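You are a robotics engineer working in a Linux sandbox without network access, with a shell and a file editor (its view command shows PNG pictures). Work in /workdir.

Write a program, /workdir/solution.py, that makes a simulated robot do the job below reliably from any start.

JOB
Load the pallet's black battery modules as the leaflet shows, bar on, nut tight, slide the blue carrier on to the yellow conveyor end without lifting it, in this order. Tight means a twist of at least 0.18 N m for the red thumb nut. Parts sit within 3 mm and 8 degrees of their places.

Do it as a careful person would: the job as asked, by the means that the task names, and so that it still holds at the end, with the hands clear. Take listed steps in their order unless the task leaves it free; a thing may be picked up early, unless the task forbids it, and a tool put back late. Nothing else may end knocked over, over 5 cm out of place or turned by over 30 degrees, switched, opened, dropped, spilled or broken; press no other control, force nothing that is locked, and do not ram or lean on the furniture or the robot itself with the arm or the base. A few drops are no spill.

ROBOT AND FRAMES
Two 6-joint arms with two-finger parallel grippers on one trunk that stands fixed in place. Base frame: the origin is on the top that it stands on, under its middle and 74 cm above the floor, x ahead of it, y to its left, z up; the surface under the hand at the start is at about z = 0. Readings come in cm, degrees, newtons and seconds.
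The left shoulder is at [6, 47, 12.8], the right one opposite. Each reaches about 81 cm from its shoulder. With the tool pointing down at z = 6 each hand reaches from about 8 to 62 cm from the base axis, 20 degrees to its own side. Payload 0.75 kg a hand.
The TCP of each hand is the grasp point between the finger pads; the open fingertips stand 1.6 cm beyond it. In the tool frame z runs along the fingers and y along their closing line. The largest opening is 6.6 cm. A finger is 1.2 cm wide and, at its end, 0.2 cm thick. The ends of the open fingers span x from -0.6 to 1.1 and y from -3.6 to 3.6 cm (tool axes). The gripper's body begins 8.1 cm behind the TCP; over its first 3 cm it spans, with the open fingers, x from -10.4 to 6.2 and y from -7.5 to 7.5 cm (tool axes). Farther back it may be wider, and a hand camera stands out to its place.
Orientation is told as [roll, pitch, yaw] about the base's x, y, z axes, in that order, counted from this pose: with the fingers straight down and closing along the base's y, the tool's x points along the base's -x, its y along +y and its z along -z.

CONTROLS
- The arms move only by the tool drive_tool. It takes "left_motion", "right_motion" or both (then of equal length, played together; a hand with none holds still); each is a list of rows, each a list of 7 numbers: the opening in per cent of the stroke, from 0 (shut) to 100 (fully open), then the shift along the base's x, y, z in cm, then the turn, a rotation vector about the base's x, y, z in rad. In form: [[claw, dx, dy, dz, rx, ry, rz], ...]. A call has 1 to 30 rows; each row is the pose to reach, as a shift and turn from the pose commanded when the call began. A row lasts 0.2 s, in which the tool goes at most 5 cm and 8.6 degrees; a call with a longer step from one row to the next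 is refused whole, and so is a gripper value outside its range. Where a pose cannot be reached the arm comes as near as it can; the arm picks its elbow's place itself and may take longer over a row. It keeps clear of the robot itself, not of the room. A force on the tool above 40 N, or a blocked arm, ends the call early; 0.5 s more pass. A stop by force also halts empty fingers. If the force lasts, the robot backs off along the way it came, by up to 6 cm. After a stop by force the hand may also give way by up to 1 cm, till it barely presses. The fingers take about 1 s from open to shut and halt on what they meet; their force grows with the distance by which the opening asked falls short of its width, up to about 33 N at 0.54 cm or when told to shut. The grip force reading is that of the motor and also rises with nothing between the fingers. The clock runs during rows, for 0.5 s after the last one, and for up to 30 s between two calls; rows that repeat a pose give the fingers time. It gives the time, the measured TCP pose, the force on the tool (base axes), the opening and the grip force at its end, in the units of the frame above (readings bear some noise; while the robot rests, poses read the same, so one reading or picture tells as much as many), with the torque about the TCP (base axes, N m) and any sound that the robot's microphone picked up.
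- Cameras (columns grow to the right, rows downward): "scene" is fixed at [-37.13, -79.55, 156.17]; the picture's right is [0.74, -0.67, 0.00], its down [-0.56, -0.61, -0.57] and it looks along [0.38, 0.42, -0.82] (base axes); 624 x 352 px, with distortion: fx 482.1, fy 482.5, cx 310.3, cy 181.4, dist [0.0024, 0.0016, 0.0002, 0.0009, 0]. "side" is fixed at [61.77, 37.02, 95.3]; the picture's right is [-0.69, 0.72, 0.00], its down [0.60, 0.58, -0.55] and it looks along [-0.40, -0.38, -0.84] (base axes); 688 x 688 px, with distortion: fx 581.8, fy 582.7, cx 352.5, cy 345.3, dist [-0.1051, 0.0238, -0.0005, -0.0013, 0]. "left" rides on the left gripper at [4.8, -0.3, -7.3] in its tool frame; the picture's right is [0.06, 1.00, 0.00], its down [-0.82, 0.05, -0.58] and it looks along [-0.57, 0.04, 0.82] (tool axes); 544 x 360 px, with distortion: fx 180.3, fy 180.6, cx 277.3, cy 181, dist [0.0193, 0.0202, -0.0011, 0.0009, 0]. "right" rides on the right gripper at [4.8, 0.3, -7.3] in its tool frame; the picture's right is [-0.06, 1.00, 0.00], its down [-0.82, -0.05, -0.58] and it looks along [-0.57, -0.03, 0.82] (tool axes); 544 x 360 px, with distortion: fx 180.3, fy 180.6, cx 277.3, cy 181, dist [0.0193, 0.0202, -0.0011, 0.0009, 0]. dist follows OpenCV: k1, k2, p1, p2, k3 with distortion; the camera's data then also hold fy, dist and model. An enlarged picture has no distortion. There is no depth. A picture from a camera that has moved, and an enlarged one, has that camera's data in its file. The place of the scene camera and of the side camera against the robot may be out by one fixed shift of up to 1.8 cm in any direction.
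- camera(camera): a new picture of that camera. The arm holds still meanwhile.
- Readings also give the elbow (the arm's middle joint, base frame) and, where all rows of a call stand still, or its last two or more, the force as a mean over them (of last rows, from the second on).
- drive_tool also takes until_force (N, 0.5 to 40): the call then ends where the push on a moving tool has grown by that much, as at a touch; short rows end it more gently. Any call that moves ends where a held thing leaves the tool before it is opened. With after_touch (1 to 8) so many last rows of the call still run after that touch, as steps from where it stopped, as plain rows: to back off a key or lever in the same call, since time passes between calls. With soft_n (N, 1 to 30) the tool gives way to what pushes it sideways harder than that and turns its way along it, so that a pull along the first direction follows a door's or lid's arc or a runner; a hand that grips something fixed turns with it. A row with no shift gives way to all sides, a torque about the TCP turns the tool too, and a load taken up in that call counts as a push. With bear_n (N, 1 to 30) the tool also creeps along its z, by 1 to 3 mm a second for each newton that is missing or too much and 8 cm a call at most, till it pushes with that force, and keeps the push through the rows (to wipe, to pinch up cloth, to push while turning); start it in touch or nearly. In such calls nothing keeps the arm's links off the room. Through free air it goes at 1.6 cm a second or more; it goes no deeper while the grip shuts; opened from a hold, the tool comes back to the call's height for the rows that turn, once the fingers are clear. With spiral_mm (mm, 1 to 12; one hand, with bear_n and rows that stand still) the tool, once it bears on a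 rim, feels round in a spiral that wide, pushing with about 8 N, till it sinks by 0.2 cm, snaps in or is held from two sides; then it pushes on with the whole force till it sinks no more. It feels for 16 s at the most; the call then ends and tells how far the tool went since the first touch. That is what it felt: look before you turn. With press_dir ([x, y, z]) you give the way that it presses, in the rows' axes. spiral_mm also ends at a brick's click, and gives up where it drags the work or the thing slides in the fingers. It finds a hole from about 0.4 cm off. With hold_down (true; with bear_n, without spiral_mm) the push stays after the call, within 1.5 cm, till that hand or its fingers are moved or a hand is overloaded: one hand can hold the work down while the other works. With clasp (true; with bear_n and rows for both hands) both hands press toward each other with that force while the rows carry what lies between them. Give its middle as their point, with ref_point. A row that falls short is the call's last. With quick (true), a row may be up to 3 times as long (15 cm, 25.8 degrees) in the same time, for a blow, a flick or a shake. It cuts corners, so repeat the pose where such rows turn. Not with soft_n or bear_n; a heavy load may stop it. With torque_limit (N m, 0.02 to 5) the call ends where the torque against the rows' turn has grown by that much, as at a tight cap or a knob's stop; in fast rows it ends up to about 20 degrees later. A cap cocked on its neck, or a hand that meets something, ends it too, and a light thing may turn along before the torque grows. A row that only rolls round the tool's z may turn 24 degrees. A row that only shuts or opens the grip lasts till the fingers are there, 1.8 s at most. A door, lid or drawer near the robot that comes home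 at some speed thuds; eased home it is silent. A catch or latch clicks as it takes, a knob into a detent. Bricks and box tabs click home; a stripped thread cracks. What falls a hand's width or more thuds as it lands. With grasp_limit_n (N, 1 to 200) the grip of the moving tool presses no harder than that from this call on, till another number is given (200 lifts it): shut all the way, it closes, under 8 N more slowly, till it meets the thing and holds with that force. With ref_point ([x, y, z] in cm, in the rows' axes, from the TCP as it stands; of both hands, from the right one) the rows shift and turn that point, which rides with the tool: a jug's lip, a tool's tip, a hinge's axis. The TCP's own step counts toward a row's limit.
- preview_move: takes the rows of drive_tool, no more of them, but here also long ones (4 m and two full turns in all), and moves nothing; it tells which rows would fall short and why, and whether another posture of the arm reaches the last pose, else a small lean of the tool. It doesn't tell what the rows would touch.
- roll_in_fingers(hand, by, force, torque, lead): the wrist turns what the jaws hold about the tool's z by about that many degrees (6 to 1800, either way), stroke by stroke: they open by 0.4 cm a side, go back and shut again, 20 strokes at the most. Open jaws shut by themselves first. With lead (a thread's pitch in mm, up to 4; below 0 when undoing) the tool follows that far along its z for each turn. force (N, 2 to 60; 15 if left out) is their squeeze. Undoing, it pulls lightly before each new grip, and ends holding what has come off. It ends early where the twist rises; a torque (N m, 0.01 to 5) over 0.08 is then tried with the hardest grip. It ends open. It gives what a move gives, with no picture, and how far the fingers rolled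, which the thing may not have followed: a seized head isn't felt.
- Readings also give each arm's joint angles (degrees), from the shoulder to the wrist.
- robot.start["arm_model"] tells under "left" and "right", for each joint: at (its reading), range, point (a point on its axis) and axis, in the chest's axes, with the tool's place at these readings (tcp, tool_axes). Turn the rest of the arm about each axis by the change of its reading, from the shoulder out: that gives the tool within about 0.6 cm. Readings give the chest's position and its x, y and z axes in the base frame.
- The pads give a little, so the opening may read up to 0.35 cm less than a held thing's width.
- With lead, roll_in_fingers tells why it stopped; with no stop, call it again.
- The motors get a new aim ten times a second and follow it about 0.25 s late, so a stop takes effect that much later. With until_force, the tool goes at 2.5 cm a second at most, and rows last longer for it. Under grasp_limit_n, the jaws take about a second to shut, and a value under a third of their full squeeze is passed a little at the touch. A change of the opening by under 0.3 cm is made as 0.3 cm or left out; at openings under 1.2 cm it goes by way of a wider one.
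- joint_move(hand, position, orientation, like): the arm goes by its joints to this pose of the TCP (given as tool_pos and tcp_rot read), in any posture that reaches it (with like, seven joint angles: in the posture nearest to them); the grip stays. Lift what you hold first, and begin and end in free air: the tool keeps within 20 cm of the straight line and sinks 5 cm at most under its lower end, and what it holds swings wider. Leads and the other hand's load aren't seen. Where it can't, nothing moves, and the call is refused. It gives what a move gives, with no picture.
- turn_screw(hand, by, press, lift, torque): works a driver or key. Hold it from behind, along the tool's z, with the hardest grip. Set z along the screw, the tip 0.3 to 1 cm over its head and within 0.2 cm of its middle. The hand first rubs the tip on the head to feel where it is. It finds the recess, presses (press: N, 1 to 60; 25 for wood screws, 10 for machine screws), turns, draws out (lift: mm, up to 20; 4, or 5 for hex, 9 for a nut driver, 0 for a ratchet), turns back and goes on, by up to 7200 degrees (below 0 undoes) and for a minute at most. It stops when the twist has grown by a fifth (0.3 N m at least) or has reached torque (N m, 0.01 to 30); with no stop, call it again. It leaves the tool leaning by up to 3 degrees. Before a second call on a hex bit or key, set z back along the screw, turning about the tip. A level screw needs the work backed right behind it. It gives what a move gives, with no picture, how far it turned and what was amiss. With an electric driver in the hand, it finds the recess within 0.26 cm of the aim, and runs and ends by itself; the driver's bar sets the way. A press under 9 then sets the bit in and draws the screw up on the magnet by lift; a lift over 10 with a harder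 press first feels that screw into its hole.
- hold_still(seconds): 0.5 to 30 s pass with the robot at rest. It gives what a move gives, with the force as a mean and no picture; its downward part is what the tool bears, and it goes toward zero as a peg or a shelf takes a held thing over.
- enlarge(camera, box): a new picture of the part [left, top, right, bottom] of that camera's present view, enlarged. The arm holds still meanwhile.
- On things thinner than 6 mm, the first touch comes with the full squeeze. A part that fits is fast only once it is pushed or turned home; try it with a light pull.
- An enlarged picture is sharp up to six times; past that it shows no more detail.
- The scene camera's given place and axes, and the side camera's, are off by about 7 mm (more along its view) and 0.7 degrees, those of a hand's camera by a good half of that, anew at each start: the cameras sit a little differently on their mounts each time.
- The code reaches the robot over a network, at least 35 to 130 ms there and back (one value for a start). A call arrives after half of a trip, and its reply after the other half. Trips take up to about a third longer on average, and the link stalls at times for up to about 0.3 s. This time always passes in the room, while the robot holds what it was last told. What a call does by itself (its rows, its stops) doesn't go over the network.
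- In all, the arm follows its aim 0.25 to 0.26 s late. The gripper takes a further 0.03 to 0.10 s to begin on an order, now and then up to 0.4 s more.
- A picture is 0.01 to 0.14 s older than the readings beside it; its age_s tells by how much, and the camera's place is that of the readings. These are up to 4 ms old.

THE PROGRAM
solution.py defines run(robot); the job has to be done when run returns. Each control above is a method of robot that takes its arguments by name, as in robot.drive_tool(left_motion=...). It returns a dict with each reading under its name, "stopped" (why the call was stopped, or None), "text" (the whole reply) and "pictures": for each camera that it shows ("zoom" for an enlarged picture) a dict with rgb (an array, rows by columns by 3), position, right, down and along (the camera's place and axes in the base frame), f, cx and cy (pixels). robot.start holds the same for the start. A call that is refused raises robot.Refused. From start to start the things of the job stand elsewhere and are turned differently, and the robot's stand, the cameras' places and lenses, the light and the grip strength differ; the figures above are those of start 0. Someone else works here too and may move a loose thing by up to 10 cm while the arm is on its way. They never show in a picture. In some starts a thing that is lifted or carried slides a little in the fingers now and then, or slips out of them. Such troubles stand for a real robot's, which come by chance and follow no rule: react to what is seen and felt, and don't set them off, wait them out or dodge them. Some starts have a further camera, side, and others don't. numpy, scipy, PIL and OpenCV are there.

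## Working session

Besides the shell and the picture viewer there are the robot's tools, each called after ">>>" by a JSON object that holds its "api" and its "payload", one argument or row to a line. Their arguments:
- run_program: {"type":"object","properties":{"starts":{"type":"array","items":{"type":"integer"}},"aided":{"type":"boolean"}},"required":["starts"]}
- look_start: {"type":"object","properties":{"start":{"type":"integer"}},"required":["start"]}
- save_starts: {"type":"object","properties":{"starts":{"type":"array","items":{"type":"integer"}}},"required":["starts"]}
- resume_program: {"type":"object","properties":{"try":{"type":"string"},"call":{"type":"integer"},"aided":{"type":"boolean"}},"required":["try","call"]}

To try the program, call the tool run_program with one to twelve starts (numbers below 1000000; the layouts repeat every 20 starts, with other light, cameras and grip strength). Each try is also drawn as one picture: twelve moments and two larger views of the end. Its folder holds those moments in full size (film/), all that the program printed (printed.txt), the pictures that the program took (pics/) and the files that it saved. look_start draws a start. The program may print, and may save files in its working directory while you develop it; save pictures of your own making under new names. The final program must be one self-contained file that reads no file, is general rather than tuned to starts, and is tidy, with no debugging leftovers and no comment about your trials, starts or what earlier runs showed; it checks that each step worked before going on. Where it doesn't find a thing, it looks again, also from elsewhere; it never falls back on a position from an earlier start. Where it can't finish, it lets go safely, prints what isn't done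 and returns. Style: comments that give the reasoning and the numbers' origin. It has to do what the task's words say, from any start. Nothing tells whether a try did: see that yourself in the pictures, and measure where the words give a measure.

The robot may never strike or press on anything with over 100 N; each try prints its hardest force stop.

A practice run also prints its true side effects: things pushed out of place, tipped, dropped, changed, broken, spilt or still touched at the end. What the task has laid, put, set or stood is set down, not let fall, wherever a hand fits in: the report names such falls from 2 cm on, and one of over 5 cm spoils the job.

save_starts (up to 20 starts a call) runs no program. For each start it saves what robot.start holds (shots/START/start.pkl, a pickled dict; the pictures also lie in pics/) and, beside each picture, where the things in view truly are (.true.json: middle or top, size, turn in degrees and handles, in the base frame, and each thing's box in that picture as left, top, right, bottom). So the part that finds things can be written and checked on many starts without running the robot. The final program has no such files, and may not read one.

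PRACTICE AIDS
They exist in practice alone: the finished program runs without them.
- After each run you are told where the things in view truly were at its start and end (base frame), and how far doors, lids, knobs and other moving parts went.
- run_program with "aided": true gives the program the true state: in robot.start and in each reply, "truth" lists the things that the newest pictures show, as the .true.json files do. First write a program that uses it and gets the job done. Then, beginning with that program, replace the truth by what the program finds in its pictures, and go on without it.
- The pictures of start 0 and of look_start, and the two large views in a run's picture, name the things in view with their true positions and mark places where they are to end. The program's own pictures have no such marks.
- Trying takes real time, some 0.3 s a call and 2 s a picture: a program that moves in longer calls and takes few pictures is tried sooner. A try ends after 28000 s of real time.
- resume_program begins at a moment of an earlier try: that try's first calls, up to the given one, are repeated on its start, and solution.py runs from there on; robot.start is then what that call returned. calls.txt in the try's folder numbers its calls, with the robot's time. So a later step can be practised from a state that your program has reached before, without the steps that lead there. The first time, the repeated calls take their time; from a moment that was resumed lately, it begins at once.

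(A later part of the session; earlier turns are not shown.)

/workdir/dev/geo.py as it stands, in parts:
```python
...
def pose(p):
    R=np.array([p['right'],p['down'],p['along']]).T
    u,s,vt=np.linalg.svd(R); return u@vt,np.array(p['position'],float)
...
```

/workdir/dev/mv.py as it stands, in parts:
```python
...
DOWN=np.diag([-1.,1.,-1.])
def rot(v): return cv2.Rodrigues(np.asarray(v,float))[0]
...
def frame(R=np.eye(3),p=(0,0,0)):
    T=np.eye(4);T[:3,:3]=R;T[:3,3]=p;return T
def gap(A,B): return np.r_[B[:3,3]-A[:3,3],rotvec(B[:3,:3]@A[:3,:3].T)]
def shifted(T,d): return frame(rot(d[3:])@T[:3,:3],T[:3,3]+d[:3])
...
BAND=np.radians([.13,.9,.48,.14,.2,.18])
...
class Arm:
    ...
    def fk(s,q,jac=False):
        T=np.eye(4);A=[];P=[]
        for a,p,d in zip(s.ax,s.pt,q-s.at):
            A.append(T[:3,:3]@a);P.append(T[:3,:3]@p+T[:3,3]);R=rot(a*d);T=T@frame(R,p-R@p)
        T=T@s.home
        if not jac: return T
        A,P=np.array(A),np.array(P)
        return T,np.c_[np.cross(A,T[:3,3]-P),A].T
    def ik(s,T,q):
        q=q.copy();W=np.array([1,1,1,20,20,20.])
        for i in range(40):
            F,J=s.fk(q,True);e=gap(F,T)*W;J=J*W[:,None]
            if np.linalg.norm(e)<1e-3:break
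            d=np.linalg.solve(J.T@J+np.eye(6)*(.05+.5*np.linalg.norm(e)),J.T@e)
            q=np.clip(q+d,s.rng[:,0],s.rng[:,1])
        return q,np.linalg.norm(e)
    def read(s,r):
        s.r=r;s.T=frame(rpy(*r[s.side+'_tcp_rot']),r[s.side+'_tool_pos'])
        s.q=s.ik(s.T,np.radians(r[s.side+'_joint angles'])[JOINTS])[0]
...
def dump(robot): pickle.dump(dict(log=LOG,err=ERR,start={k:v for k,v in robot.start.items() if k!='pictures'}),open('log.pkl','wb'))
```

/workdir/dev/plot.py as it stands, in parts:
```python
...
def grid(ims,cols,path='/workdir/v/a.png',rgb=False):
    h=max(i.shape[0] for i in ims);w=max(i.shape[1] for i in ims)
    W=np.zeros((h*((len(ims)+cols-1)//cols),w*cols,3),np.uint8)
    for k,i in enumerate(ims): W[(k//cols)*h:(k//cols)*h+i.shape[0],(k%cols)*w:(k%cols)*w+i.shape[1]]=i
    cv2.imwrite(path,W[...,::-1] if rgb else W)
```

View /workdir/v/a.png

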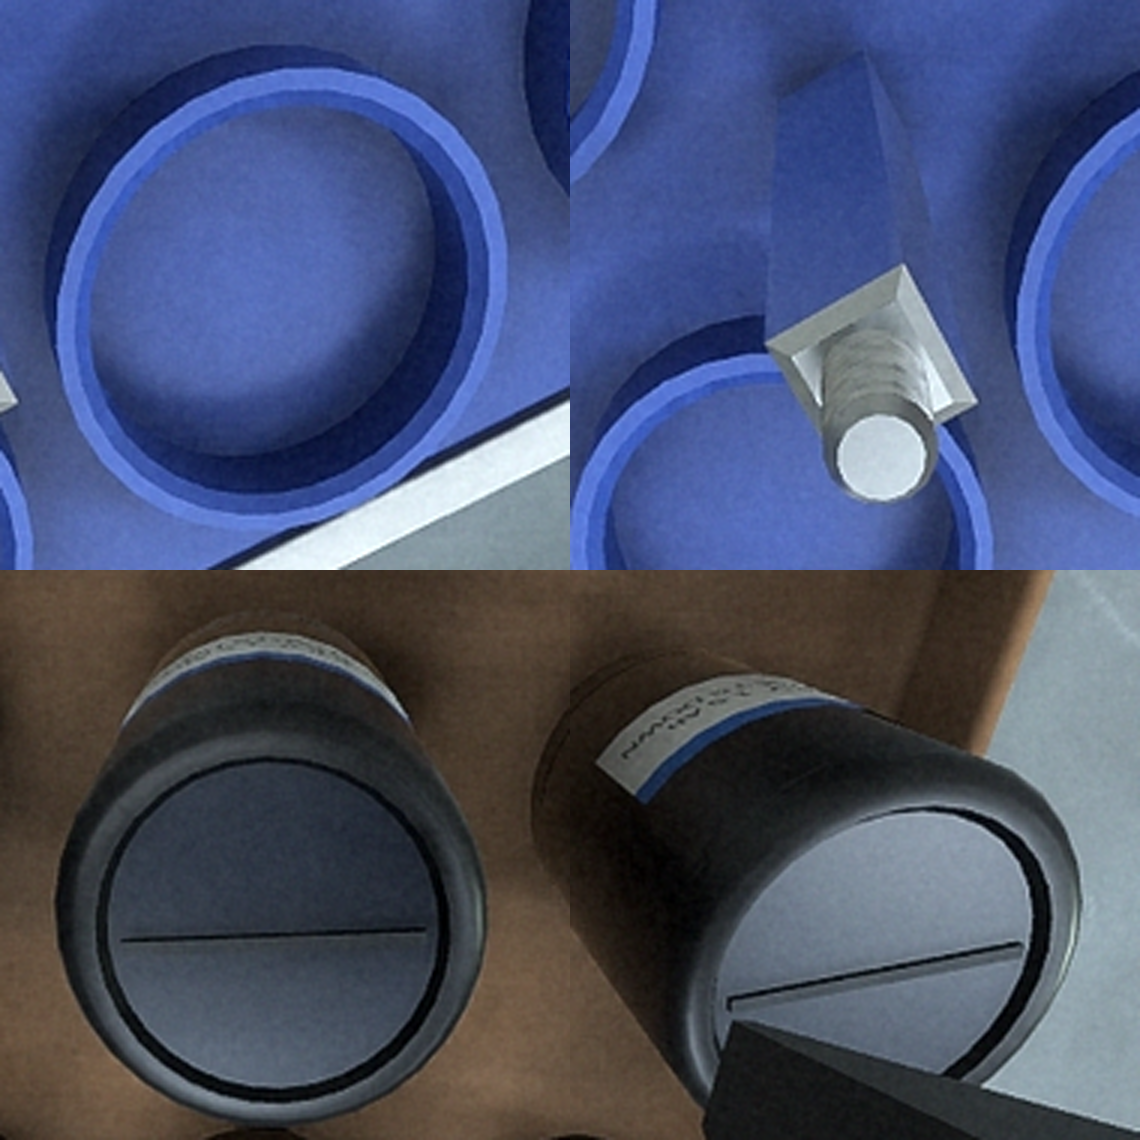

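```bash
cd /workdir; python3 -c "
import sys; sys.path.insert(0,'dev')
from plot import *
import pickle
L=pickle.load(open('runs/006_start29/log.pkl','rb'))['log']
ims=[]
for i in (30,32,34):
    im=(255*(L[i]['pic']['rgb'][120:]/255.)**.5).astype(np.uint8)
    im=cv2.resize(im,None,fx=2,fy=2,interpolation=cv2.INTER_CUBIC)
    for x in range(0,544,50): cv2.line(im,(2*x,0),(2*x,8),(255,0,0)); cv2.putText(im,str(x),(2*x,20),0,.4,(255,0,0))
    for y in range(150,360,50): cv2.line(im,(0,2*(y-120)),(8,2*(y-120)),(255,0,0)); cv2.putText(im,str(y),(10,2*(y-120)),0,.4,(255,0,0))
    ims.append(im); print(L[i]['read']['left_grip_width'])
grid(ims,1,rgb=True)
"
```

```text
6.61
3.99
1.29
```

View /workdir/v/a.png

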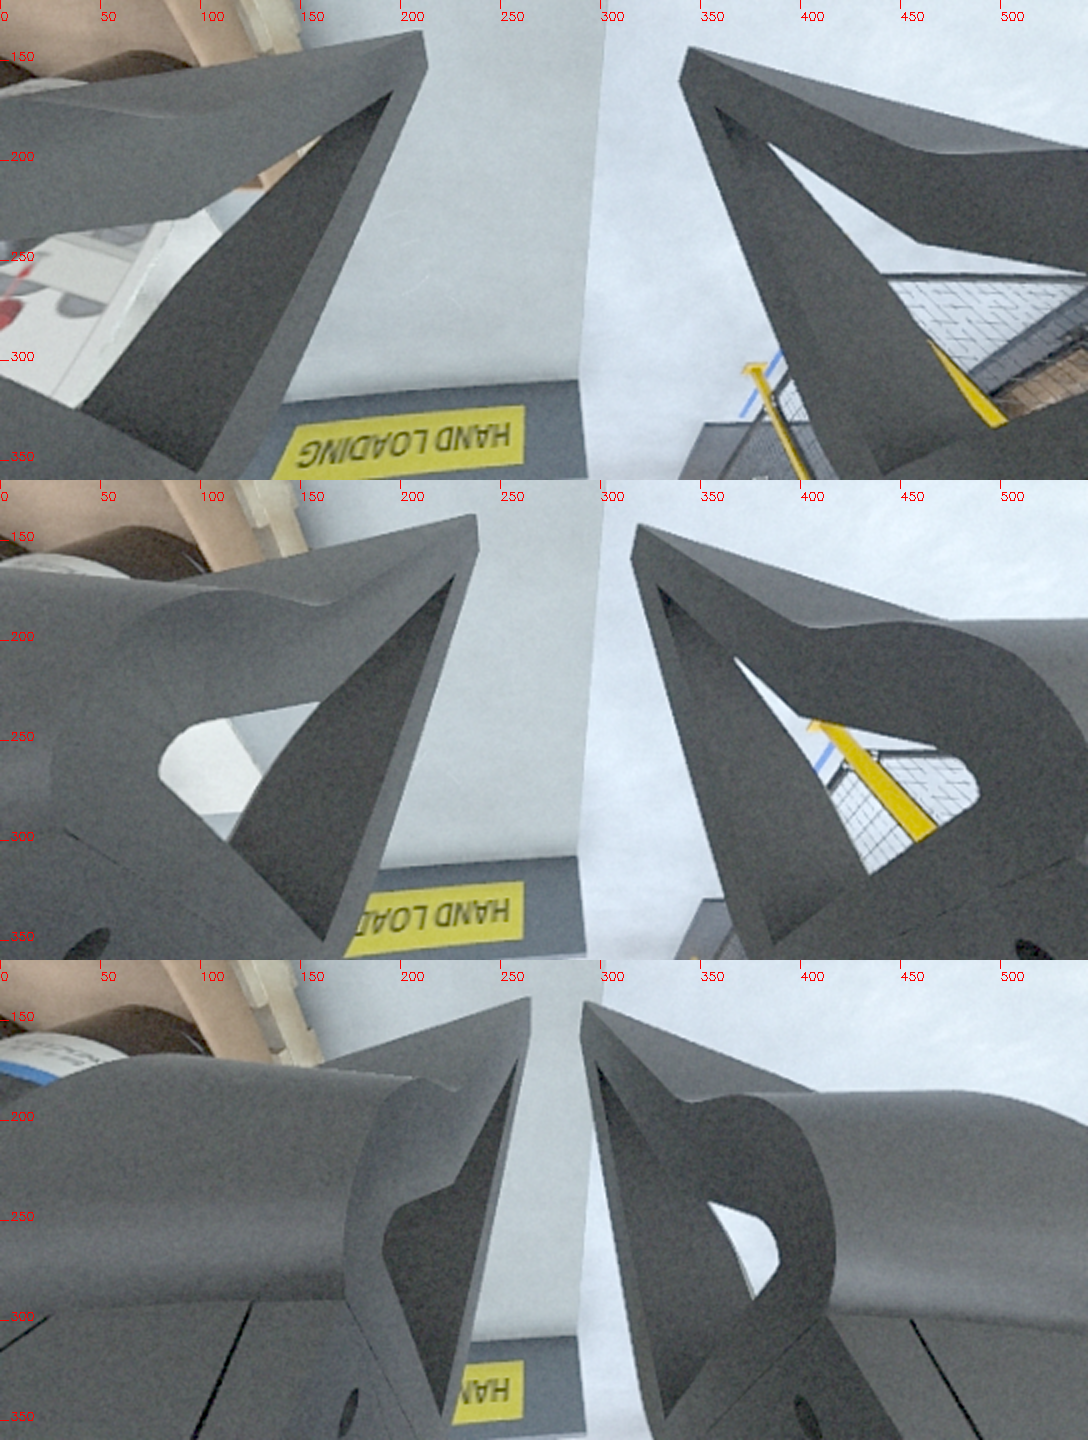

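```bash
cd /workdir; cat > dev/trk.py <<'E'
import numpy as np, cv2, pickle
from scipy.spatial.transform import Rotation
from mv import rot,rotvec,rpy,frame,gap,shifted,DOWN,Arm,BAND
inv=np.linalg.inv
UP=np.array([0,0,1.])
def at(T,P): return np.asarray(P,float)@T[:3,:3].T+T[:3,3]
def unit(v): return v/np.maximum(np.linalg.norm(v,axis=-1,keepdims=True),1e-9)
def sample(img,uv):
    uv=np.asarray(uv,np.float32);sh=uv.shape[:-1];m=uv.reshape(-1,sh[-1],2)
    return cv2.remap(img,m,None,cv2.INTER_LINEAR,borderMode=cv2.BORDER_REPLICATE).reshape(sh+img.shape[2:])
class View:
    def __init__(s,pic,pose=None):
        s.rgb=pic['rgb'].astype(np.float32);s.f=np.array([pic['f'],pic.get('fy',pic['f'])]);s.c=np.array([pic['cx'],pic['cy']])
        s.dist=np.array(pic.get('dist',np.zeros(5)),float)
        s.told=frame(Rotation.from_matrix(np.array([pic['right'],pic['down'],pic['along']]).T).as_matrix(),pic['position'])
        s.pose=s.told if pose is None else pose
        s.free=np.zeros(s.rgb.shape[:2],np.float32);s.free[4:-4,4:-4]=1
        s.grey=cv2.GaussianBlur(s.rgb.mean(2),(0,0),.7)
    def pix(s,P):
        c=at(inv(s.pose),P);z=np.maximum(c[...,2],.5);x,y=np.clip(c[...,0]/z,-4,4),np.clip(c[...,1]/z,-4,4)
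        k1,k2,p1,p2,k3=s.dist;r2=x*x+y*y;g=1+r2*(k1+r2*(k2+r2*k3))
        return np.stack([x*g+2*p1*x*y+p2*(r2+2*x*x),y*g+p1*(r2+2*y*y)+2*p2*x*y],-1)*s.f+s.c
def circle(c,r,n,bright):
    a=(np.arange(n)+.5)*2*np.pi/n;u=np.c_[np.cos(a),np.sin(a),0*a]
    return np.c_[c+r*u,np.cross(UP,u),u*bright]
def line(a,b,n,bright):
    a,b=np.array(a,float),np.array(b,float);k=(np.arange(n)[:,None]+.5)/n
    return np.c_[a+k*(b-a),np.tile(unit(b-a),(n,1)),np.tile(bright,(n,1))]
def image_edges(v,T,E):
    uv=v.pix(at(T,E[:,:3]));t=unit(v.pix(at(T,E[:,:3]+.01*E[:,3:6]))-uv);n=t[:,::-1]*[1,-1]
    return uv,n*np.sign(((v.pix(at(T,E[:,:3]+.01*E[:,6:9]))-uv)*n).sum(1))[:,None]
def seek(img,uv,n,w):
    s=np.arange(-w-1,w+1.01,.5);t=n[:,::-1]*[1,-1]
    prof=sum(sample(img,uv[:,None]+s[:,None]*n[:,None]+k*t[:,None]) for k in(-1.2,0,1.2))/3
    g=prof[:,2:]-prof[:,:-2];s=s[2:-2];i=np.arange(len(g))
    peak=(g[:,1:-1]>=g[:,2:])&(g[:,1:-1]>=g[:,:-2])
    k=np.argmax(np.sqrt(np.maximum(g[:,1:-1],0))*peak*np.exp(-.5*(s/w)**2),1);a,b,c=g[i,k],g[i,k+1],g[i,k+2]
    return s[k]+.25*(a-c)/np.minimum(a-2*b+c,-1e-6),b*peak[i,k]
def track(v,T0,E,cov,T=None,widths=(5,4,3,2,2,1.5),img=None):
    img=v.grey if img is None else img;T=T0 if T is None else T;P=inv(cov)
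    for w in widths:
        uv,n=image_edges(v,T,E);ok=sample(v.free,uv)>.99
        if ok.sum()<8: return T,0,0,P*0
        uv,n,e=uv[ok],n[ok],E[ok];d,g=seek(img,uv,n,w);q=np.clip((g-1.5)/4,0,1)
        J=np.array([((v.pix(at(shifted(T,x),e[:,:3]))-uv)*n).sum(1)/1e-3 for x in np.eye(6)*1e-3]).T
        x=np.zeros(6)
        for i in range(4):
            r=d-J@x;W=q/(1+(r/(.25*w))**2)**2/(.5*w)**2;H=J.T@(J*W[:,None]);x=np.linalg.solve(H+P,J.T@(W*d)-P@gap(T0,T))
        T=shifted(T,x)
    good=(q>.3)&(abs(d-J@x)<.9);track.last=(e,uv+d[:,None]*n,n,good,W)
    return T,good.mean(),good.sum(),H
def scan(v,T,E,reach,turns=(0,),scales=(1,),k=10,slack=.12,top=3,img=None):
    img=v.grey if img is None else img
    z=np.median(E[:,2]);m=int(np.linalg.norm(E[:,:2],axis=1).max()*max(scales)*k)+3;w=int(reach*k);a=np.arange(-m-w,m+w+1)/k
    uv=v.pix(at(T,np.stack(np.broadcast_arrays(a[None,:],a[:,None],z),-1)))
    flat=cv2.GaussianBlur(sample(img,uv),(0,0),.7);free=sample(v.free,uv)
    gx,gy=cv2.Sobel(flat,-1,1,0)/8,cv2.Sobel(flat,-1,0,1)/8;g=np.hypot(gx,gy)+1.5;ker=cv2.getStructuringElement(cv2.MORPH_ELLIPSE,(2*int(round(slack*k))+1,)*2)
    resp=[cv2.dilate(np.maximum((gx*np.cos(b)+gy*np.sin(b))/g,0).astype('f')**4*free,ker) for b in np.arange(16)*np.pi/8]
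    resp=[cv2.GaussianBlur(r-.35*free,(0,0),.8) for r in resp];out=[]
    for t in turns:
        for sc in scales:
            R=rot(UP*np.radians(t));p=np.rint(E[:,:3]@R.T*sc*k).astype(int)+m;b=E[:,6:9]@R.T;b=np.rint(np.arctan2(b[:,1],b[:,0])*8/np.pi).astype(int)%16
            S=sum(resp[i][y:y+2*w+1,x:x+2*w+1] for (x,y,_),i in zip(p,b))/len(E)
            ys,xs=np.nonzero((S==cv2.dilate(S,np.ones((k|1,k|1))))&(S>0))
            out+=[(S[y,x],(x-w)/k,(y-w)/k,t,sc) for y,x in zip(ys,xs)]
    res=[];seen=[]
    for s,x,y,t,sc in sorted(out,reverse=True):
        if any(np.hypot(x-a,y-b)<.6 for a,b in seen):continue
        seen.append((x,y));F=T@frame(rot(UP*np.radians(t)),(x,y,0));c=at(F,[0,0,z])
        F[:3,3]+=(c-v.pose[:3,3])*(1/sc-1);res.append((s,F))
        if len(res)==top:break
    return res
def spread(xy,z,tilt,yaw): return np.diag(np.array([xy,xy,z,*np.radians([tilt,tilt,yaw])])**2)
def draw(v,items,s=1):
    im=cv2.resize((255*(v.rgb/255)**.7).astype(np.uint8),None,fx=s,fy=s,interpolation=cv2.INTER_CUBIC)
    for T,E,c in items:
        for u in v.pix(at(T,E[:,:3])):
            if abs(u).max()<3000: cv2.circle(im,tuple((u*s+(s-1)/2).round().astype(int)),0,c)
    return im
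E
cat > dev/cal1.py <<'E'
from trk import *
from plot import grid
from scipy.optimize import least_squares
import sys,time
def car(g,n=40):
    py,rx,ri,ro=g
    return np.vstack([circle(np.array([i*rx,j*py,0]),r,n,b) for i in(-1,1) for j in(-1.5,-.5,.5,1.5) for r,b in((ri,1),(ro,-1))])
def mask(v,zoom):
    poly=[np.array(p,float) for p in([(-200,200),(222,125),(226,160),(140,400),(-200,400)],[(800,200),(334,130),(328,165),(420,400),(800,400)])]
    for p in poly:
        n=(p-[277.3,181])/180.3; cv2.fillPoly(v.free,[(n*v.f+v.c).round().astype(np.int32)],0)
def fitcar(l,C,g):
    v=View(l['pic']);mask(v,l['zoom']);E=car(g);T0=frame(p=[C[0],C[1],6.4]);best=(None,0,0,0)
    for s,T in scan(v,T0,car(g,16),2.6,turns=(-3,0,3),scales=(1,1.04,1.08),k=8,slack=.15,top=2):
        r=track(v,T0,E,spread(1.5,1.5,4,4),T,widths=(6,5,4,4,3,3,2,2,1.5,1.5))
        if r[2]>best[2]:best=r;last=track.last
    return v,best,last
if __name__=='__main__':
    g=np.array([6.7,4.08,2.6,2.86]);out=[];ims=[]
    for run,C in(('006_start29',(27.5,-.2)),):
        d=pickle.load(open(f'runs/{run}/log.pkl','rb'))
        for i,l in enumerate(d['log']):
            if l['tag'] not in('car','carz','play','post'):continue
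            v,(T,sup,n,H),last=fitcar(l,C,g);e=gap(frame(p=[*C,6.4]),T)
            print(i,l['tag'],l['side'],'z' if l['zoom'] else ' ',e[:3].round(2),np.degrees(e[3:]).round(2),round(sup,2),n)
            out.append(dict(i=i,T=T,sup=sup,H=H,last=last,v=v,l={k:x for k,x in l.items() if k!='pic'}))
    Z=[o for o in out if o['l']['zoom'] and o['sup']>.6]
    def f(x):
        res=[]
        for k,o in enumerate(Z):
            e,uv,n,good,W=o['last'];e=e[good]
            c=np.c_[np.sign(e[:,0])*g[1],(np.floor(e[:,1]/g[0])+.5)*g[0],0*e[:,0]];u=e[:,:3]-c;r=np.linalg.norm(u,axis=1)
            P=c*[x[0]/g[1],1,1]+u/r[:,None]*np.where(r<2.7,x[1],x[2])[:,None]
            res.append(((o['v'].pix(at(shifted(o['T'],x[3+6*k:9+6*k]),P))-uv[good])*n[good]).sum(1))
        return np.concatenate(res)
    r=least_squares(f,np.r_[g[1:],np.zeros(6*len(Z))],loss='soft_l1',f_scale=.3,x_scale='jac');print(r.x[:3],np.median(abs(r.fun)))
    pickle.dump(out,open('v/cal1.pkl','wb'))
E
time python3 dev/cal1.py
```

```text
0 car left   [-0.81 -0.5   0.99] [-1.96  2.5   2.05] 0.58 311
1 car left   [-1.02 -0.55  0.91] [-2.11  2.71  1.73] 0.61 366
2 car left   [-0.96 -0.32  0.78] [-2.27  2.98  1.73] 0.66 384
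3 car left   [-1.1  -1.06  1.34] [-2.82  2.77  1.5 ] 0.7 298
4 car left   [-1.18 -0.55  0.77] [-2.34  3.16  1.31] 0.7 408
5 carz left z [-1.16 -0.57  0.74] [-2.4   2.94  1.38] 0.98 344
6 car left   [-0.93 -0.82  0.87] [-2.38  1.79  1.3 ] 0.88 469
7 car left   [-1.4  -0.76  0.66] [-2.8   2.67  1.37] 0.83 369
8 car left   [-1.61 -0.77  0.22] [-2.06  1.65  1.07] 0.69 394
9 car left   [-1.14 -0.67  0.85] [-2.33  2.09  2.02] 0.72 355
10 car left   [-1.19 -0.77  0.35] [-2.33  2.27  1.21] 0.76 428
11 carz left z [-1.2  -0.73  0.38] [-2.16  2.53  1.28] 0.91 428
12 car left   [-0.93 -0.23  0.75] [-2.08  3.18  1.34] 0.74 399Traceback (most recent call last):
  File "/workdir/dev/cal1.py", line 24, in <module>
    v,(T,sup,n,H),last=fitcar(l,C,g);e=gap(frame(p=[*C,6.4]),T)
                       ~~~~~~^^^^^^^
  File "/workdir/dev/cal1.py", line 17, in fitcar
    return v,best,last
                  ^^^^
UnboundLocalError: cannot access local variable 'last' where it is not associated with a value

real	0m1.417s
user	0m1.252s
sys	0m0.234s
```

```bash
cd /workdir; sed -i 's/&(S>0))/\&(S>S.max()-.25))/' dev/trk.py; sed -i 's/if r\[2\]>best\[2\]:best=r;last=track.last/if r[2]>best[2]:best=r;last=track.last;fitcar.s=s/; s/round(sup,2),n)/round(sup,2),n,round(float(fitcar.s),2))/' dev/cal1.py; time python3 dev/cal1.py | tail -n +13
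```

```text
12 car left   [-0.93 -0.23  0.75] [-2.08  3.18  1.34] 0.74 399 0.03
13 car left   [-1.18 -0.68  0.79] [-2.7   3.1   0.94] 0.69 338 -0.02
14 car left   [-0.79 -0.63  1.12] [-2.74  3.08  2.1 ] 0.59 361 -0.07
15 car left   [-1.03 -0.46  0.89] [-2.37  2.63  1.32] 0.75 432 -0.1
16 car left   [-1.09 -0.81  1.02] [-2.91  2.76  1.83] 0.69 286 0.05
17 carz left z [-1.07 -0.79  1.04] [-2.88  2.92  1.8 ] 0.98 323 0.11
18 car left   [-1.31 -0.9   0.54] [-2.51  1.61  0.98] 0.71 347 0.04
19 play left z [-1.03 -0.52  0.84] [-2.5   2.94  1.88] 0.98 340 0.11
20 play left z [-1.01 -0.49  0.86] [-2.6   3.08  1.87] 0.99 332 0.11
21 play left z [-1.01 -0.52  0.87] [-2.53  2.93  1.91] 0.99 331 0.11
22 play left z [-1.   -0.5   0.88] [-2.56  2.93  1.91] 0.99 333 0.12
23 post left z [-1.16 -0.45  0.72] [-2.48  2.75  1.23] 0.86 250 0.08
24 post left   [-1.18 -0.47  0.67] [-2.45  2.54  1.31] 0.83 415 0.06
25 post left z [-0.94 -0.22  0.6 ] [-2.27  3.16  1.14] 0.96 304 0.1
26 post left   [-0.98 -0.18  0.67] [-2.3   2.9   1.16] 0.75 369 0.07
36 car right   [-0.48  0.8   1.17] [ 0.65 -0.72 -2.1 ] 0.58 285 0.02
37 car right   [-0.3   1.17  0.68] [ 0.73 -0.82 -3.2 ] 0.5 118 0.01
38 car right   [-0.2   0.89  1.32] [ 1.51  2.34 -2.05] 0.54 302 0.02
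39 car right   [-0.75  1.15  0.94] [ 0.38  2.71 -2.75] 0.53 260 0.02
40 car right   [-0.48  1.28  1.32] [ 2.5   2.72 -1.72] 0.52 297 -0.03
41 carz right z [-0.44  1.24  1.44] [ 2.66  0.95 -2.05] 0.96 325 0.07
42 car right   [-0.56  1.21  1.35] [ 2.56  3.42 -1.81] 0.58 247 0.03
43 car right   [-0.57  1.23  0.87] [ 2.55  2.36 -1.37] 0.47 298 -0.06
44 car right   [-0.9   1.28  0.76] [ 4.32  0.22 -1.24] 0.52 217 0.01
45 car right   [-0.67  0.93  0.87] [ 0.45  0.56 -1.76] 0.51 299 -0.01
46 car right   [-0.76  1.03  1.37] [ 2.59  1.26 -2.22] 0.51 230 0.01
47 carz right z [-0.78  1.03  1.32] [ 2.73  1.82 -2.29] 0.88 344 0.1
48 car right   [0.24 1.2  1.64] [ 1.9   2.59 -2.35] 0.41 262 -0.08
49 car right   [-0.73  1.2   0.91] [ 1.34  0.33 -1.32] 0.52 292 -0.01
50 car right   [-0.67  0.75  1.2 ] [ 2.25  2.72 -1.85] 0.55 310 0.03
51 car right   [-0.43  1.43  1.23] [ 1.83  2.48 -1.76] 0.59 195 -0.07
52 car right   [-1.1   1.28  0.94] [ 2.45  1.67 -1.72] 0.58 322 0.07
53 carz right z [-1.1   1.28  0.94] [ 2.62  1.84 -1.83] 0.84 440 0.15
54 car right   [-0.57  0.96  1.15] [ 2.17  2.91 -1.96] 0.47 295 -0.03
55 play right z [-0.58  1.    1.32] [ 2.64  1.24 -2.25] 0.96 299 0.09
56 play right z [-0.57  0.99  1.31] [ 2.61  1.22 -2.24] 0.96 297 0.1
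57 play right z [-0.59  1.    1.31] [ 2.62  1.27 -2.24] 0.97 297 0.1
58 play right z [-0.57  0.99  1.31] [ 2.5   1.24 -2.24] 0.96 300 0.09
59 post right z [-0.99  1.04  1.1 ] [ 2.32  1.32 -1.8 ] 0.91 277 0.09
60 post right   [-0.95  1.    1.16] [ 2.56  0.28 -1.93] 0.64 330 0.07
61 post right z [-0.62  0.78  1.02] [ 2.55  1.05 -1.94] 0.97 280 0.1
62 post right   [-0.6   0.74  1.05] [ 2.06  1.6  -1.87] 0.62 312 0.06
[4.06270109 2.60297925 2.84212873] 0.11096524572484653
real	0m7.404s
user	0m8.058s
sys	0m0.801s
```

```bash
cd /workdir; cat > dev/cal2.py <<'E'
from cal1 import *
np.set_printoptions(suppress=True,linewidth=200,precision=2)
class FR:
    def __init__(s,start): s.start=start
def torques(A,q):
    T=np.eye(4);ax=[];pt=[]
    for a,p,d in zip(A.ax,A.pt,q-A.at):
        ax.append(T[:3,:3]@a);pt.append(at(T,p));R=rot(a*d);T=T@frame(R,p-R@p)
    T=T@A.home
    ms=[(2,pt[2],.7),(3,pt[4],.5),(6,at(T,[-1,0,-11]),.8)]
    return np.array([sum(np.cross(c-pt[j],-UP*m*.0981)@ax[j] for k,c,m in ms if k>j) for j in range(6)])
def load(run,C,tags=('car','carz','play','post')):
    d=pickle.load(open(f'runs/{run}/log.pkl','rb'));obs={'left':[],'right':[]}
    arms={s:Arm(FR(d['start']),s) for s in obs}
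    for i,l in enumerate(d['log']):
        if l['tag'] not in tags:continue
        v,(T,sup,n,H),last=fitcar(l,C,G)
        if sup<.7:continue
        A=arms[l['side']]
        obs[l['side']].append(dict(i=i,q=l['q'],mount=inv(l['T'])@v.told,X=inv(v.told)@T,H=H,z=bool(l['zoom']),tau=torques(A,l['q'])))
    return arms,obs
G=np.array([6.6,4.0,2.563,2.8])
def solve(A,O,C,flex=True,pr=True):
    M=O[0]['mount']
    def f(x,raw=False):
        res=[]
        for o in O:
            q=o['q']+np.radians(x[:6])
            q=q+np.radians(np.r_[0,x[12:16],0]*o['tau'])
            T=A.fk(q)@shifted(M,np.r_[x[6:9],np.radians(x[9:12])])@o['X']
            e=gap(frame(p=[C[0]+x[16],C[1]+x[17],6.4+x[18]]),T);e[3:]=np.degrees(e[3:])
            res.append(e if raw else e/([.03,.03,.03,.12,.12,.06])/(1 if o['z'] else 3))
        if raw:return np.array(res)
        return np.r_[np.concatenate(res),x[:6]/2,x[6:9]/.3,x[9:12]/.4,x[12:16]/(3 if flex else 1e-4),x[16:18]/.04,x[18]/.2]
    r=least_squares(f,np.zeros(19));sd=np.sqrt(np.diag(inv(r.jac.T@r.jac)))
    if pr:
        print(A.side,len(O),'cost',round(2*r.cost/len(O)/6,2));print(' off',r.x[:6],sd[:6]);print(' mount',r.x[6:12],sd[6:12]);print(' flex',r.x[12:16],sd[12:16],'car',r.x[16:],sd[18].round(2))
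        e=f(r.x,True);z=[o['z'] for o in O];print(' rms zoom',np.sqrt((e[z]**2).mean(0)))
    return r.x,M
if __name__=='__main__':
    arms,obs=load('006_start29',(27.5,-.2))
    for s in obs:
        Ms=np.array([gap(obs[s][0]['mount'],o['mount']) for o in obs[s]]);print(obs[s][0]['mount'][:3],Ms.std(0)*100, 'tau',np.mean([o['tau'] for o in obs[s]],0),np.std([o['tau'] for o in obs[s]],0))
        solve(arms[s],obs[s],(27.5,-.2),False);solve(arms[s],obs[s],(27.5,-.2))
E
python3 dev/cal2.py
```

```text
[[ 0.06 -0.82 -0.57  4.65]
 [ 1.    0.05  0.03 -0.24]
 [ 0.   -0.58  0.82 -7.27]] [3.05 6.69 2.63 0.06 0.06 0.05] tau [ 0.    7.33  3.8   0.03  0.05 -0.  ] [0.   0.71 0.1  0.08 0.06 0.01]
left 17 cost 0.43
 off [ 0.87  0.5   0.05 -3.   -0.02 -1.12] [0.06 0.09 0.15 0.06 0.14 0.39]
 mount [-0.39 -0.13  0.37 -0.71  0.28  0.07] [0.03 0.04 0.1  0.06 0.06 0.39]
 flex [-0.  0. -0.  0.] [0. 0. 0. 0.] car [-0.02  0.04  0.2 ] 0.12
 rms zoom [0.01 0.01 0.02 0.06 0.07 0.04]
left 17 cost 0.39
 off [ 0.86  0.8  -1.36 -2.99  0.12 -1.14] [0.06 0.23 1.12 0.06 0.17 0.39]
 mount [-0.36 -0.13  0.38 -0.71  0.23  0.07] [0.03 0.04 0.15 0.06 0.07 0.39]
 flex [-0.02  0.3  -0.05 -0.23] [0.02 0.27 0.4  0.59] car [-0.01  0.02  0.18] 0.15
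 rms zoom [0.01 0.01 0.01 0.04 0.07 0.04]
[[-0.06 -0.82 -0.57  4.66]
 [ 1.   -0.05 -0.04  0.29]
 [-0.   -0.58  0.82 -7.37]] [3.99 3.77 1.24 0.06 0.09 0.1 ] tau [0.   6.85 3.88 0.02 0.09 0.  ] [0.   0.83 0.07 0.06 0.04 0.  ]
right 9 cost 0.98
 off [ 0.15  0.59  0.13 -1.98  0.97 -2.21] [0.07 0.09 0.18 0.06 0.18 0.4 ]
 mount [-0.29 -0.08  0.6   0.05 -0.25 -0.08] [0.03 0.04 0.12 0.07 0.06 0.39]
 flex [-0.  0.  0. -0.] [0. 0. 0. 0.] car [-0.04 -0.01  0.27] 0.15
 rms zoom [0.04 0.02 0.02 0.1  0.09 0.05]
right 9 cost 0.9
 off [ 0.14  1.01  0.34 -1.97  0.98 -2.22] [0.07 0.24 1.64 0.07 0.23 0.4 ]
 mount [-0.26 -0.08  0.54  0.04 -0.3  -0.08] [0.04 0.04 0.17 0.07 0.09 0.39]
 flex [-0.04 -0.08 -0.08 -0.21] [0.03 0.39 0.66 0.62] car [-0.03  0.02  0.27] 0.16
 rms zoom [0.04 0.02 0.02 0.11 0.08 0.05]
```

```bash
cd /workdir; cat > dev/meas1.py <<'E'
from cal2 import *
def pfit(items,model,x0,widths=(6,4,3,2,1.5),sd=None,both=False):
    """items: (view,T); model(x,k,cam)->(T,E) """
    x=np.array(x0,float);sd=np.ones(len(x))*1. if sd is None else np.array(sd,float)
    for w in widths:
        ob=[]
        for k,v in enumerate(items):
            T,E,vis=model(x,k,v);uv,n=image_edges(v,T,E);d,g=seek(v.grey,uv,n,w)
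            if both:
                d2,g2=seek(v.grey,uv,-n,w);s=np.sqrt(np.maximum(g2,0))*np.exp(-.5*(d2/w)**2)>np.sqrt(np.maximum(g,0))*np.exp(-.5*(d/w)**2);d=np.where(s,-d2,d);g=np.where(s,g2,g)
            ob.append((uv+d[:,None]*n,n,(g>2.5)&vis&(sample(v.free,uv)>.99)))
        def f(y):
            out=[]
            for k,(v,(uv,n,ok)) in enumerate(zip(items,ob)):
                T,E,_=model(y,k,v);out.append(((v.pix(at(T,E[:,:3]))-uv)*n).sum(1)[ok])
            return np.r_[np.concatenate(out),(y-x0)/sd*.3]
        r=least_squares(f,x,loss='cauchy',f_scale=.2*w);x=r.x
    print('n',len(r.fun),'med',np.median(abs(r.fun)).round(2));return x
def sq(h,z,b=-1,n=8,c=(0,0)):
    return np.vstack([line([c[0]+h*a[0],c[1]+h*a[1],z],[c[0]+h*e[0],c[1]+h*e[1],z],n,np.array([a[0]+e[0],a[1]+e[1],0])/2*b) for a,e in(((1,1),(1,-1)),((1,-1),(-1,-1)),((-1,-1),(-1,1)),((-1,1),(1,1)))])
if __name__=='__main__':
    np.set_printoptions(precision=3)
    d=pickle.load(open('runs/006_start29/log.pkl','rb'));L=d['log'];C=(27.5,-.2)
    V=[];TT=[]
    for i in(23,25,59,61,19,55,11,47):
        v,(T,*_),_=fitcar(L[i],C,G);V.append(v);TT.append(T)
    cams=[at(inv(T),v.pose[:3,3]) for v,T in zip(V,TT)]
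    def stud(x,k,v): E=circle(np.array([0,0,x[0]]),x[1],24,-1);return TT[k],E,np.ones(len(E),bool)
    best=pfit(V[:4],stud,[10.,.3],(10,6,4,3,2),both=True);print('stud top',best)
    def post(x,k,v): E=sq(x[1],x[0]);return TT[k],E,(E[:,6:9]*(cams[k]-E[:,:3])).sum(1)<0
    xp=pfit(V[:4],post,[7.9,.6],(8,6,4,3,2));print('post',xp)
    def base(x,k,v):
        E=np.vstack([circle(np.array([i*4,j*6.6,x[0]]),r,40,b) for i in(-1,1) for j in(-1.5,-.5,.5,1.5) for r,b in((x[1],-1),(2.8,1))]+[circle(np.array([i*4,j*6.6,x[2]]),x[1],40,1) for i in(-1,1) for j in(-1.5,-.5,.5,1.5)])
        f=(E[:,6:9]*unit(cams[k]-E[:,:3])).sum(1);f[640:]*=-1
        return TT[k],E,f>.3
    xb=pfit(V,base,[-1.4,2.42,-.25],(4,3,2));print('floor z, inner r, chamfer z',xb)
    def plate(x,k,v):
        E=np.vstack([line([s*x[0],-12,xb[0]],[s*x[0],12,xb[0]],30,[-s,0,0]) for s in(-1,1)]+[line([-6,s*x[1],xb[0]],[6,s*x[1],xb[0]],30,[0,-s,0]) for s in(-1,1)]);return TT[k],E,np.ones(len(E),bool)
    print('plate',pfit(V,plate,[7.5,13.5],(3,2)))
    grid([draw(V[k],[(TT[k],stud(best,k,0)[1],(255,0,0)),(TT[k],post(xp,k,0)[1],(255,255,0)),(TT[k],base(xb,k,0)[1][base(xb,k,0)[2]],(0,255,0))],2)[100:550,300:900] for k in range(4)],2,rgb=True)
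E
python3 dev/meas1.py
```

```text
n 98 med 0.11
stud top [9.435 0.301]
n 50 med 0.16
post [7.693 0.61 ]
n 794 med 0.1
floor z, inner r, chamfer z [-1.567  2.36  -0.197]
n 330 med 0.26
plate [ 7.447 13.401]
```

View /workdir/v/a.png

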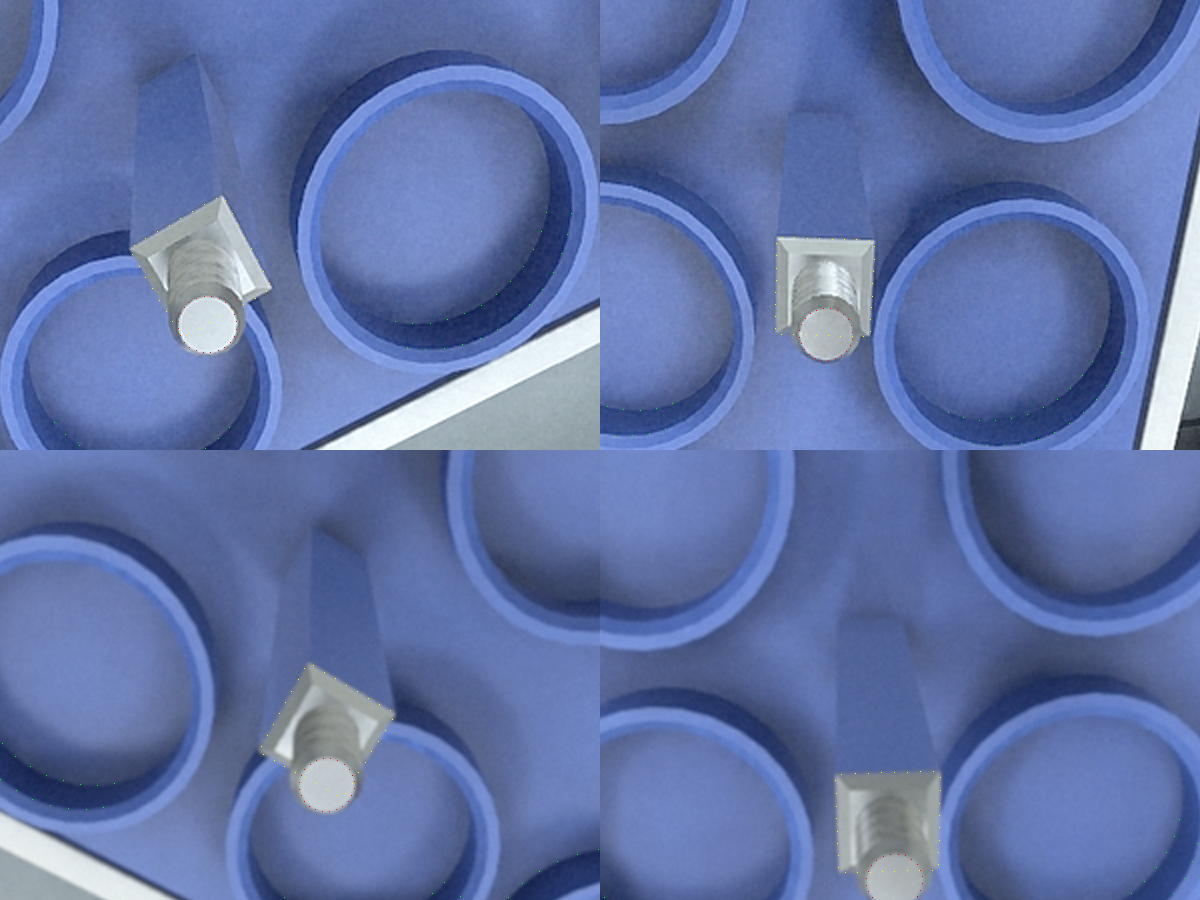

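```bash
cd /workdir; python3 - <<'E'
s=open('dev/cal2.py').read()
s=s.replace("@o['X']","@frame(o['X'][:3,:3],o['X'][:3,3]*(1+x[19]/100))").replace("6.4+x[18]","7.0+x[18]").replace("x[18]/.2]","x[18]/.1,x[19]/SC]").replace("np.zeros(19)","np.zeros(20)").replace("sd[18].round(2)","sd[18:]").replace("def solve","SC=2\ndef solve")
open('dev/cal2.py','w').write(s)
E
python3 dev/cal2.py | grep -v '^ \[' | grep -v '^\[\['
cat > dev/meas2.py <<'E'
from meas1 import *
import cal2
np.set_printoptions(precision=3)
cal2.SC=.001
d=pickle.load(open('runs/006_start29/log.pkl','rb'));L=d['log'];C=(27.5,-.2)
arms,obs=load('006_start29',C);cal={s:solve(arms[s],obs[s],C,False,False) for s in obs}
def view(i):
    l=L[i];A=arms[l['side']];x,M=cal[l['side']];v=View(l['pic']);mask(v,0)
    q=A.ik(v.told@inv(M),l['q'])[0];v.mount=shifted(M,np.r_[x[6:9],np.radians(x[9:12])]);v.tool=A.fk(q+np.radians(x[:6]));v.pose=v.tool@v.mount;return v
ims=[]
mods=[t for t in L[27]['truth']['things'] if 'module' in t['name']] if isinstance(L[27]['truth'],dict) else [t for t in L[27]['truth'] if 'module' in t['name']]
V=[];TT=[];ctr=[]
for i in(27,29):
    v=view(i)
    for m in mods:
        T0=frame(p=[*m['centre'][:2],12.5]);E=circle(np.zeros(3),1.75,48,-1)
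        if (sample(v.free,v.pix(at(T0,E[:,:3])))>.9).mean()<.7:continue
        s,T=scan(v,T0,E,1,scales=(.96,1,1.04),top=1,k=15,slack=.07)[0]
        T,sup,n,H=track(v,T0,E,spread(.5,.5,.2,.01),T);print(i,m['centre'],T[:3,3],sup,s);V.append(v);TT.append(T);ctr.append(m['centre'])
def lid(x,k,v):
    c=np.r_[np.array(ctr[k][:2])+x[4+2*k:6+2*k],0];E=np.vstack([circle(c+UP*x[0],x[1],48,-1),circle(c+UP*x[2],x[3],48,1)])
    w=v.pose[:3,3]-E[:,:3];u=unit((E[:,:3]-c)*[1,1,0]);f=(u*w).sum(1)/w[:,2]
    return np.eye(4),E,np.r_[f[:48]<.3,f[48:]<.3]
x0=np.r_[np.mean([T[2,3] for T in TT]),1.75,12.6,1.87,np.concatenate([T[:2,3]-c[:2] for T,c in zip(TT,ctr)])]
x=pfit(V,lid,x0,(3,2,2,1.5));print('lid',x)
ims+=[draw(V[k],[(np.eye(4),lid(x,k,V[k])[1],(255,0,0))]) for k in(-1,)]
# bar
v=view(63);Tb=frame(rot(UP*np.radians(10)),[41.8,-18.4,6.0])
def bar(x,k,v):
    E=np.vstack([line([s*x[0],-12,0],[s*x[0],12,0],30,[-s,0,0]) for s in(-1,1)]+[sq(x[1],0,1)]);T=shifted(Tb,np.r_[x[2:4],0,0,0,x[4]]);return T,E,np.ones(len(E),bool)
x=pfit([v],bar,[2.5,.65,0,0,0],(12,8,5,3,2),[1,1,1,1,.05]);print('bar',x);ims.append(draw(v,[(*bar(x,0,v)[:2],(255,0,0))]))
v=view(65);v.grey=cv2.GaussianBlur(v.rgb[...,1],(0,0),.7)
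def nut(x,k,v):
    E=np.vstack([circle(np.zeros(3),x[0],48,1),circle(np.zeros(3),x[1],48,-1)]);return frame(p=[44.6+x[2],-34.7+x[3],6.4]),E,np.ones(len(E),bool)
x=pfit([v],nut,[.42,.7,0,0],(25,15,8,5,3,2));print('nut',x);ims.append(draw(v,[(*nut(x,0,v)[:2],(255,0,0)),(nut(x,0,v)[0],circle(np.zeros(3),1.5,60,1),(0,255,0))]))
grid(ims,3,rgb=True)
pickle.dump([(view(i).mount,L[i]['pic'],L[i]['read'][L[i]['side']+'_grip_width']) for i in(30,31,32,33,34,35,67,68,69,70,71,72)],open('v/fing.pkl','wb'))
E
python3 dev/meas2.py
```

```text
left 17 cost 0.44
 off [ 0.87  0.45 -0.14 -3.02  0.2  -1.14] [0.06 0.1  0.16 0.06 0.14 0.39]
 mount [-0.42 -0.13  0.22 -0.71  0.31  0.07] [0.03 0.04 0.09 0.06 0.06 0.39]
 flex [-0.  0. -0.  0.] [0. 0. 0. 0.] car [-0.03  0.06 -0.07 -0.19] [0.09 0.27]
 rms zoom [0.02 0.01 0.02 0.06 0.08 0.03]
left 17 cost 0.37
 off [ 0.84  0.83 -1.23 -2.98  0.25 -1.16] [0.06 0.3  1.17 0.06 0.18 0.39]
 mount [-0.38 -0.13  0.13 -0.71  0.28  0.07] [0.04 0.04 0.14 0.06 0.07 0.39]
 flex [-0.03  0.23 -0.53 -0.53] [0.03 0.29 0.38 0.62] car [-0.01  0.02 -0.02 -0.25] [0.09 0.34]
 rms zoom [0.01 0.01 0.02 0.04 0.07 0.03]
right 9 cost 0.9
 off [ 0.13  0.53  0.01 -1.99  1.12 -2.24] [0.07 0.09 0.2  0.06 0.18 0.4 ]
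 mount [-0.28 -0.07  0.35  0.05 -0.23 -0.08] [0.04 0.04 0.13 0.07 0.06 0.39]
 flex [-0.  0. -0. -0.] [0. 0. 0. 0.] car [-0.05 -0.01 -0.02  0.2 ] [0.09 0.29]
 rms zoom [0.04 0.02 0.02 0.1  0.09 0.05]
right 9 cost 0.81
 off [ 0.12  1.01  0.09 -1.96  1.15 -2.24] [0.07 0.31 1.7  0.07 0.24 0.4 ]
 mount [-0.27 -0.07  0.31  0.06 -0.25 -0.08] [0.05 0.04 0.16 0.07 0.09 0.39]
 flex [-0.04 -0.06 -0.48 -0.63] [0.03 0.42 0.66 0.61] car [-0.03  0.02  0.02 -0.12] [0.09 0.39]
 rms zoom [0.04 0.02 0.01 0.11 0.08 0.05]
27 [25.7, 47.6, 8.3] [25.684 47.708 12.352] 1.0 0.38154897
27 [25.3, 40.9, 8.3] [25.245 40.914 12.345] 1.0 0.33129057
27 [25.1, 34.1, 8.3] [25.061 34.146 12.357] 1.0 0.36163774
29 [25.3, 40.9, 8.3] [25.231 40.914 12.354] 1.0 0.2757293
n 348 med 0.07
lid [12.395  1.745 12.566  1.843 -0.024  0.081 -0.064 -0.001 -0.044  0.053 -0.081  0.014]
n 65 med 0.08
bar [ 2.489  0.652 -0.111 -0.338 -0.002]
n 100 med 0.04
nut [ 0.426  0.727 -0.292 -0.31 ]
```

View /workdir/v/a.png

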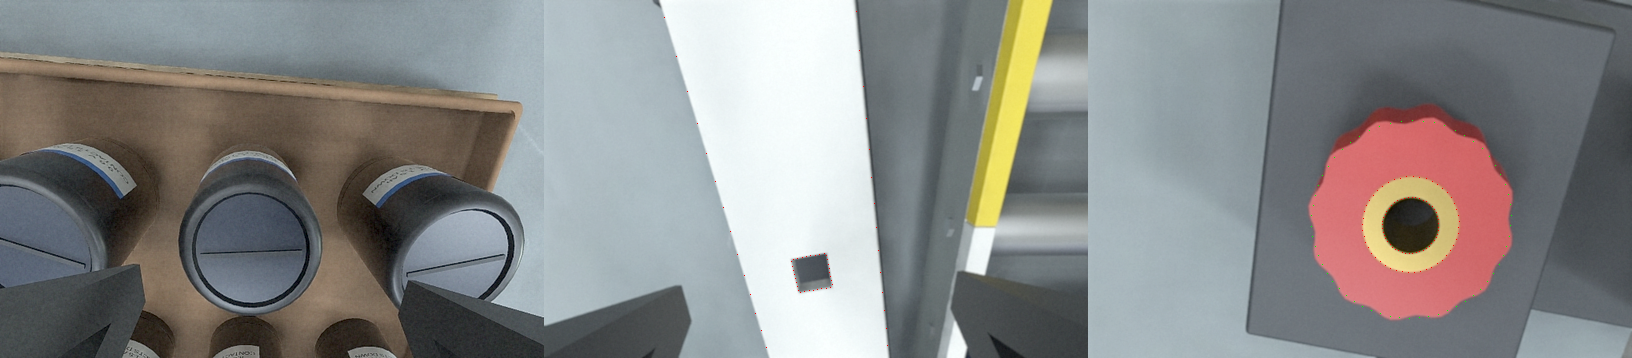

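```bash
cd /workdir; cat > dev/meas3.py <<'E'
from meas1 import *
np.set_printoptions(precision=3)
F=pickle.load(open('v/fing.pkl','rb'));ims=[]
for side,idx in(('L',range(0,6)),('R',range(6,12))):
    V=[];W=[]
    for i in idx:
        v=View(F[i][1],F[i][0]);V.append(v);W.append(F[i][2])
    def fing(x,k,v):
        E=[];w=W[k]/2+x[8]
        for s in(-1,1):
            A=np.array([x[0],s*w+x[9],x[1]]);B=np.array([x[2],s*w+x[9],x[3]]);A2=A+[0,s*x[7],0]
            Ln=2.5 if 'dist' in F[idx[k]][1] else 1.5
            E+=[line(A,B,8,[0,-s,0]),line(B,B+np.array([x[4],0,-1])*Ln*1.5,16,[0,-s,0]),line(A2,A2+np.array([x[5],s*x[6],-1])*Ln,16,[1,0,0.5])]
        E=np.vstack(E);return np.eye(4),E,np.ones(len(E),bool)
    x=pfit(V,fing,[1.0,1.6,0,1.55,-.2,.25,.3,.1,0,0],(12,8,5,4,3,2,1.5),[.5]*4+[.3]*3+[.1,.1,.2]);print(side,x)
    ims+=[draw(V[k],[(*fing(x,k,V[k])[:2],(255,0,0))]) for k in(1,3,5)]
    if side=='L':
        v=V[2];
        def back(u,y):
            n=cv2.undistortPoints(np.array([[u]],float),np.array([[v.f[0],0,v.c[0]],[0,v.f[1],v.c[1]],[0,0,1]]),v.dist)[0,0];d=v.pose[:3,:3]@np.r_[n,1];return v.pose[:3,3]+d*(y-v.pose[1,3])/d[1]
        print([back(u,W[2]/2).round(2) for u in[(319,142),(404,194),(455,192),(503,206),(540,260),(316,160),(365,345)]])
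grid(ims,3,rgb=True)
E
python3 dev/meas3.py
```

```text
n 415 med 0.27
L [ 0.735  1.595 -0.245  1.592 -0.135  0.197  0.457  0.265  0.03  -0.009]
[array([0.83, 2.  , 1.35]), array([ 2.35,  2.  , -4.6 ]), array([ 2.9 ,  2.  , -5.23]), array([ 3.06,  2.  , -5.66]), array([ 2.83,  2.  , -6.08]), array([-0.1 ,  2.  ,  1.22]), array([-1.22,  2.  , -5.72])]
n 379 med 0.23
R [ 0.88   1.285 -0.203  1.35  -0.173  0.207  0.452 -0.008  0.025 -0.009]
```

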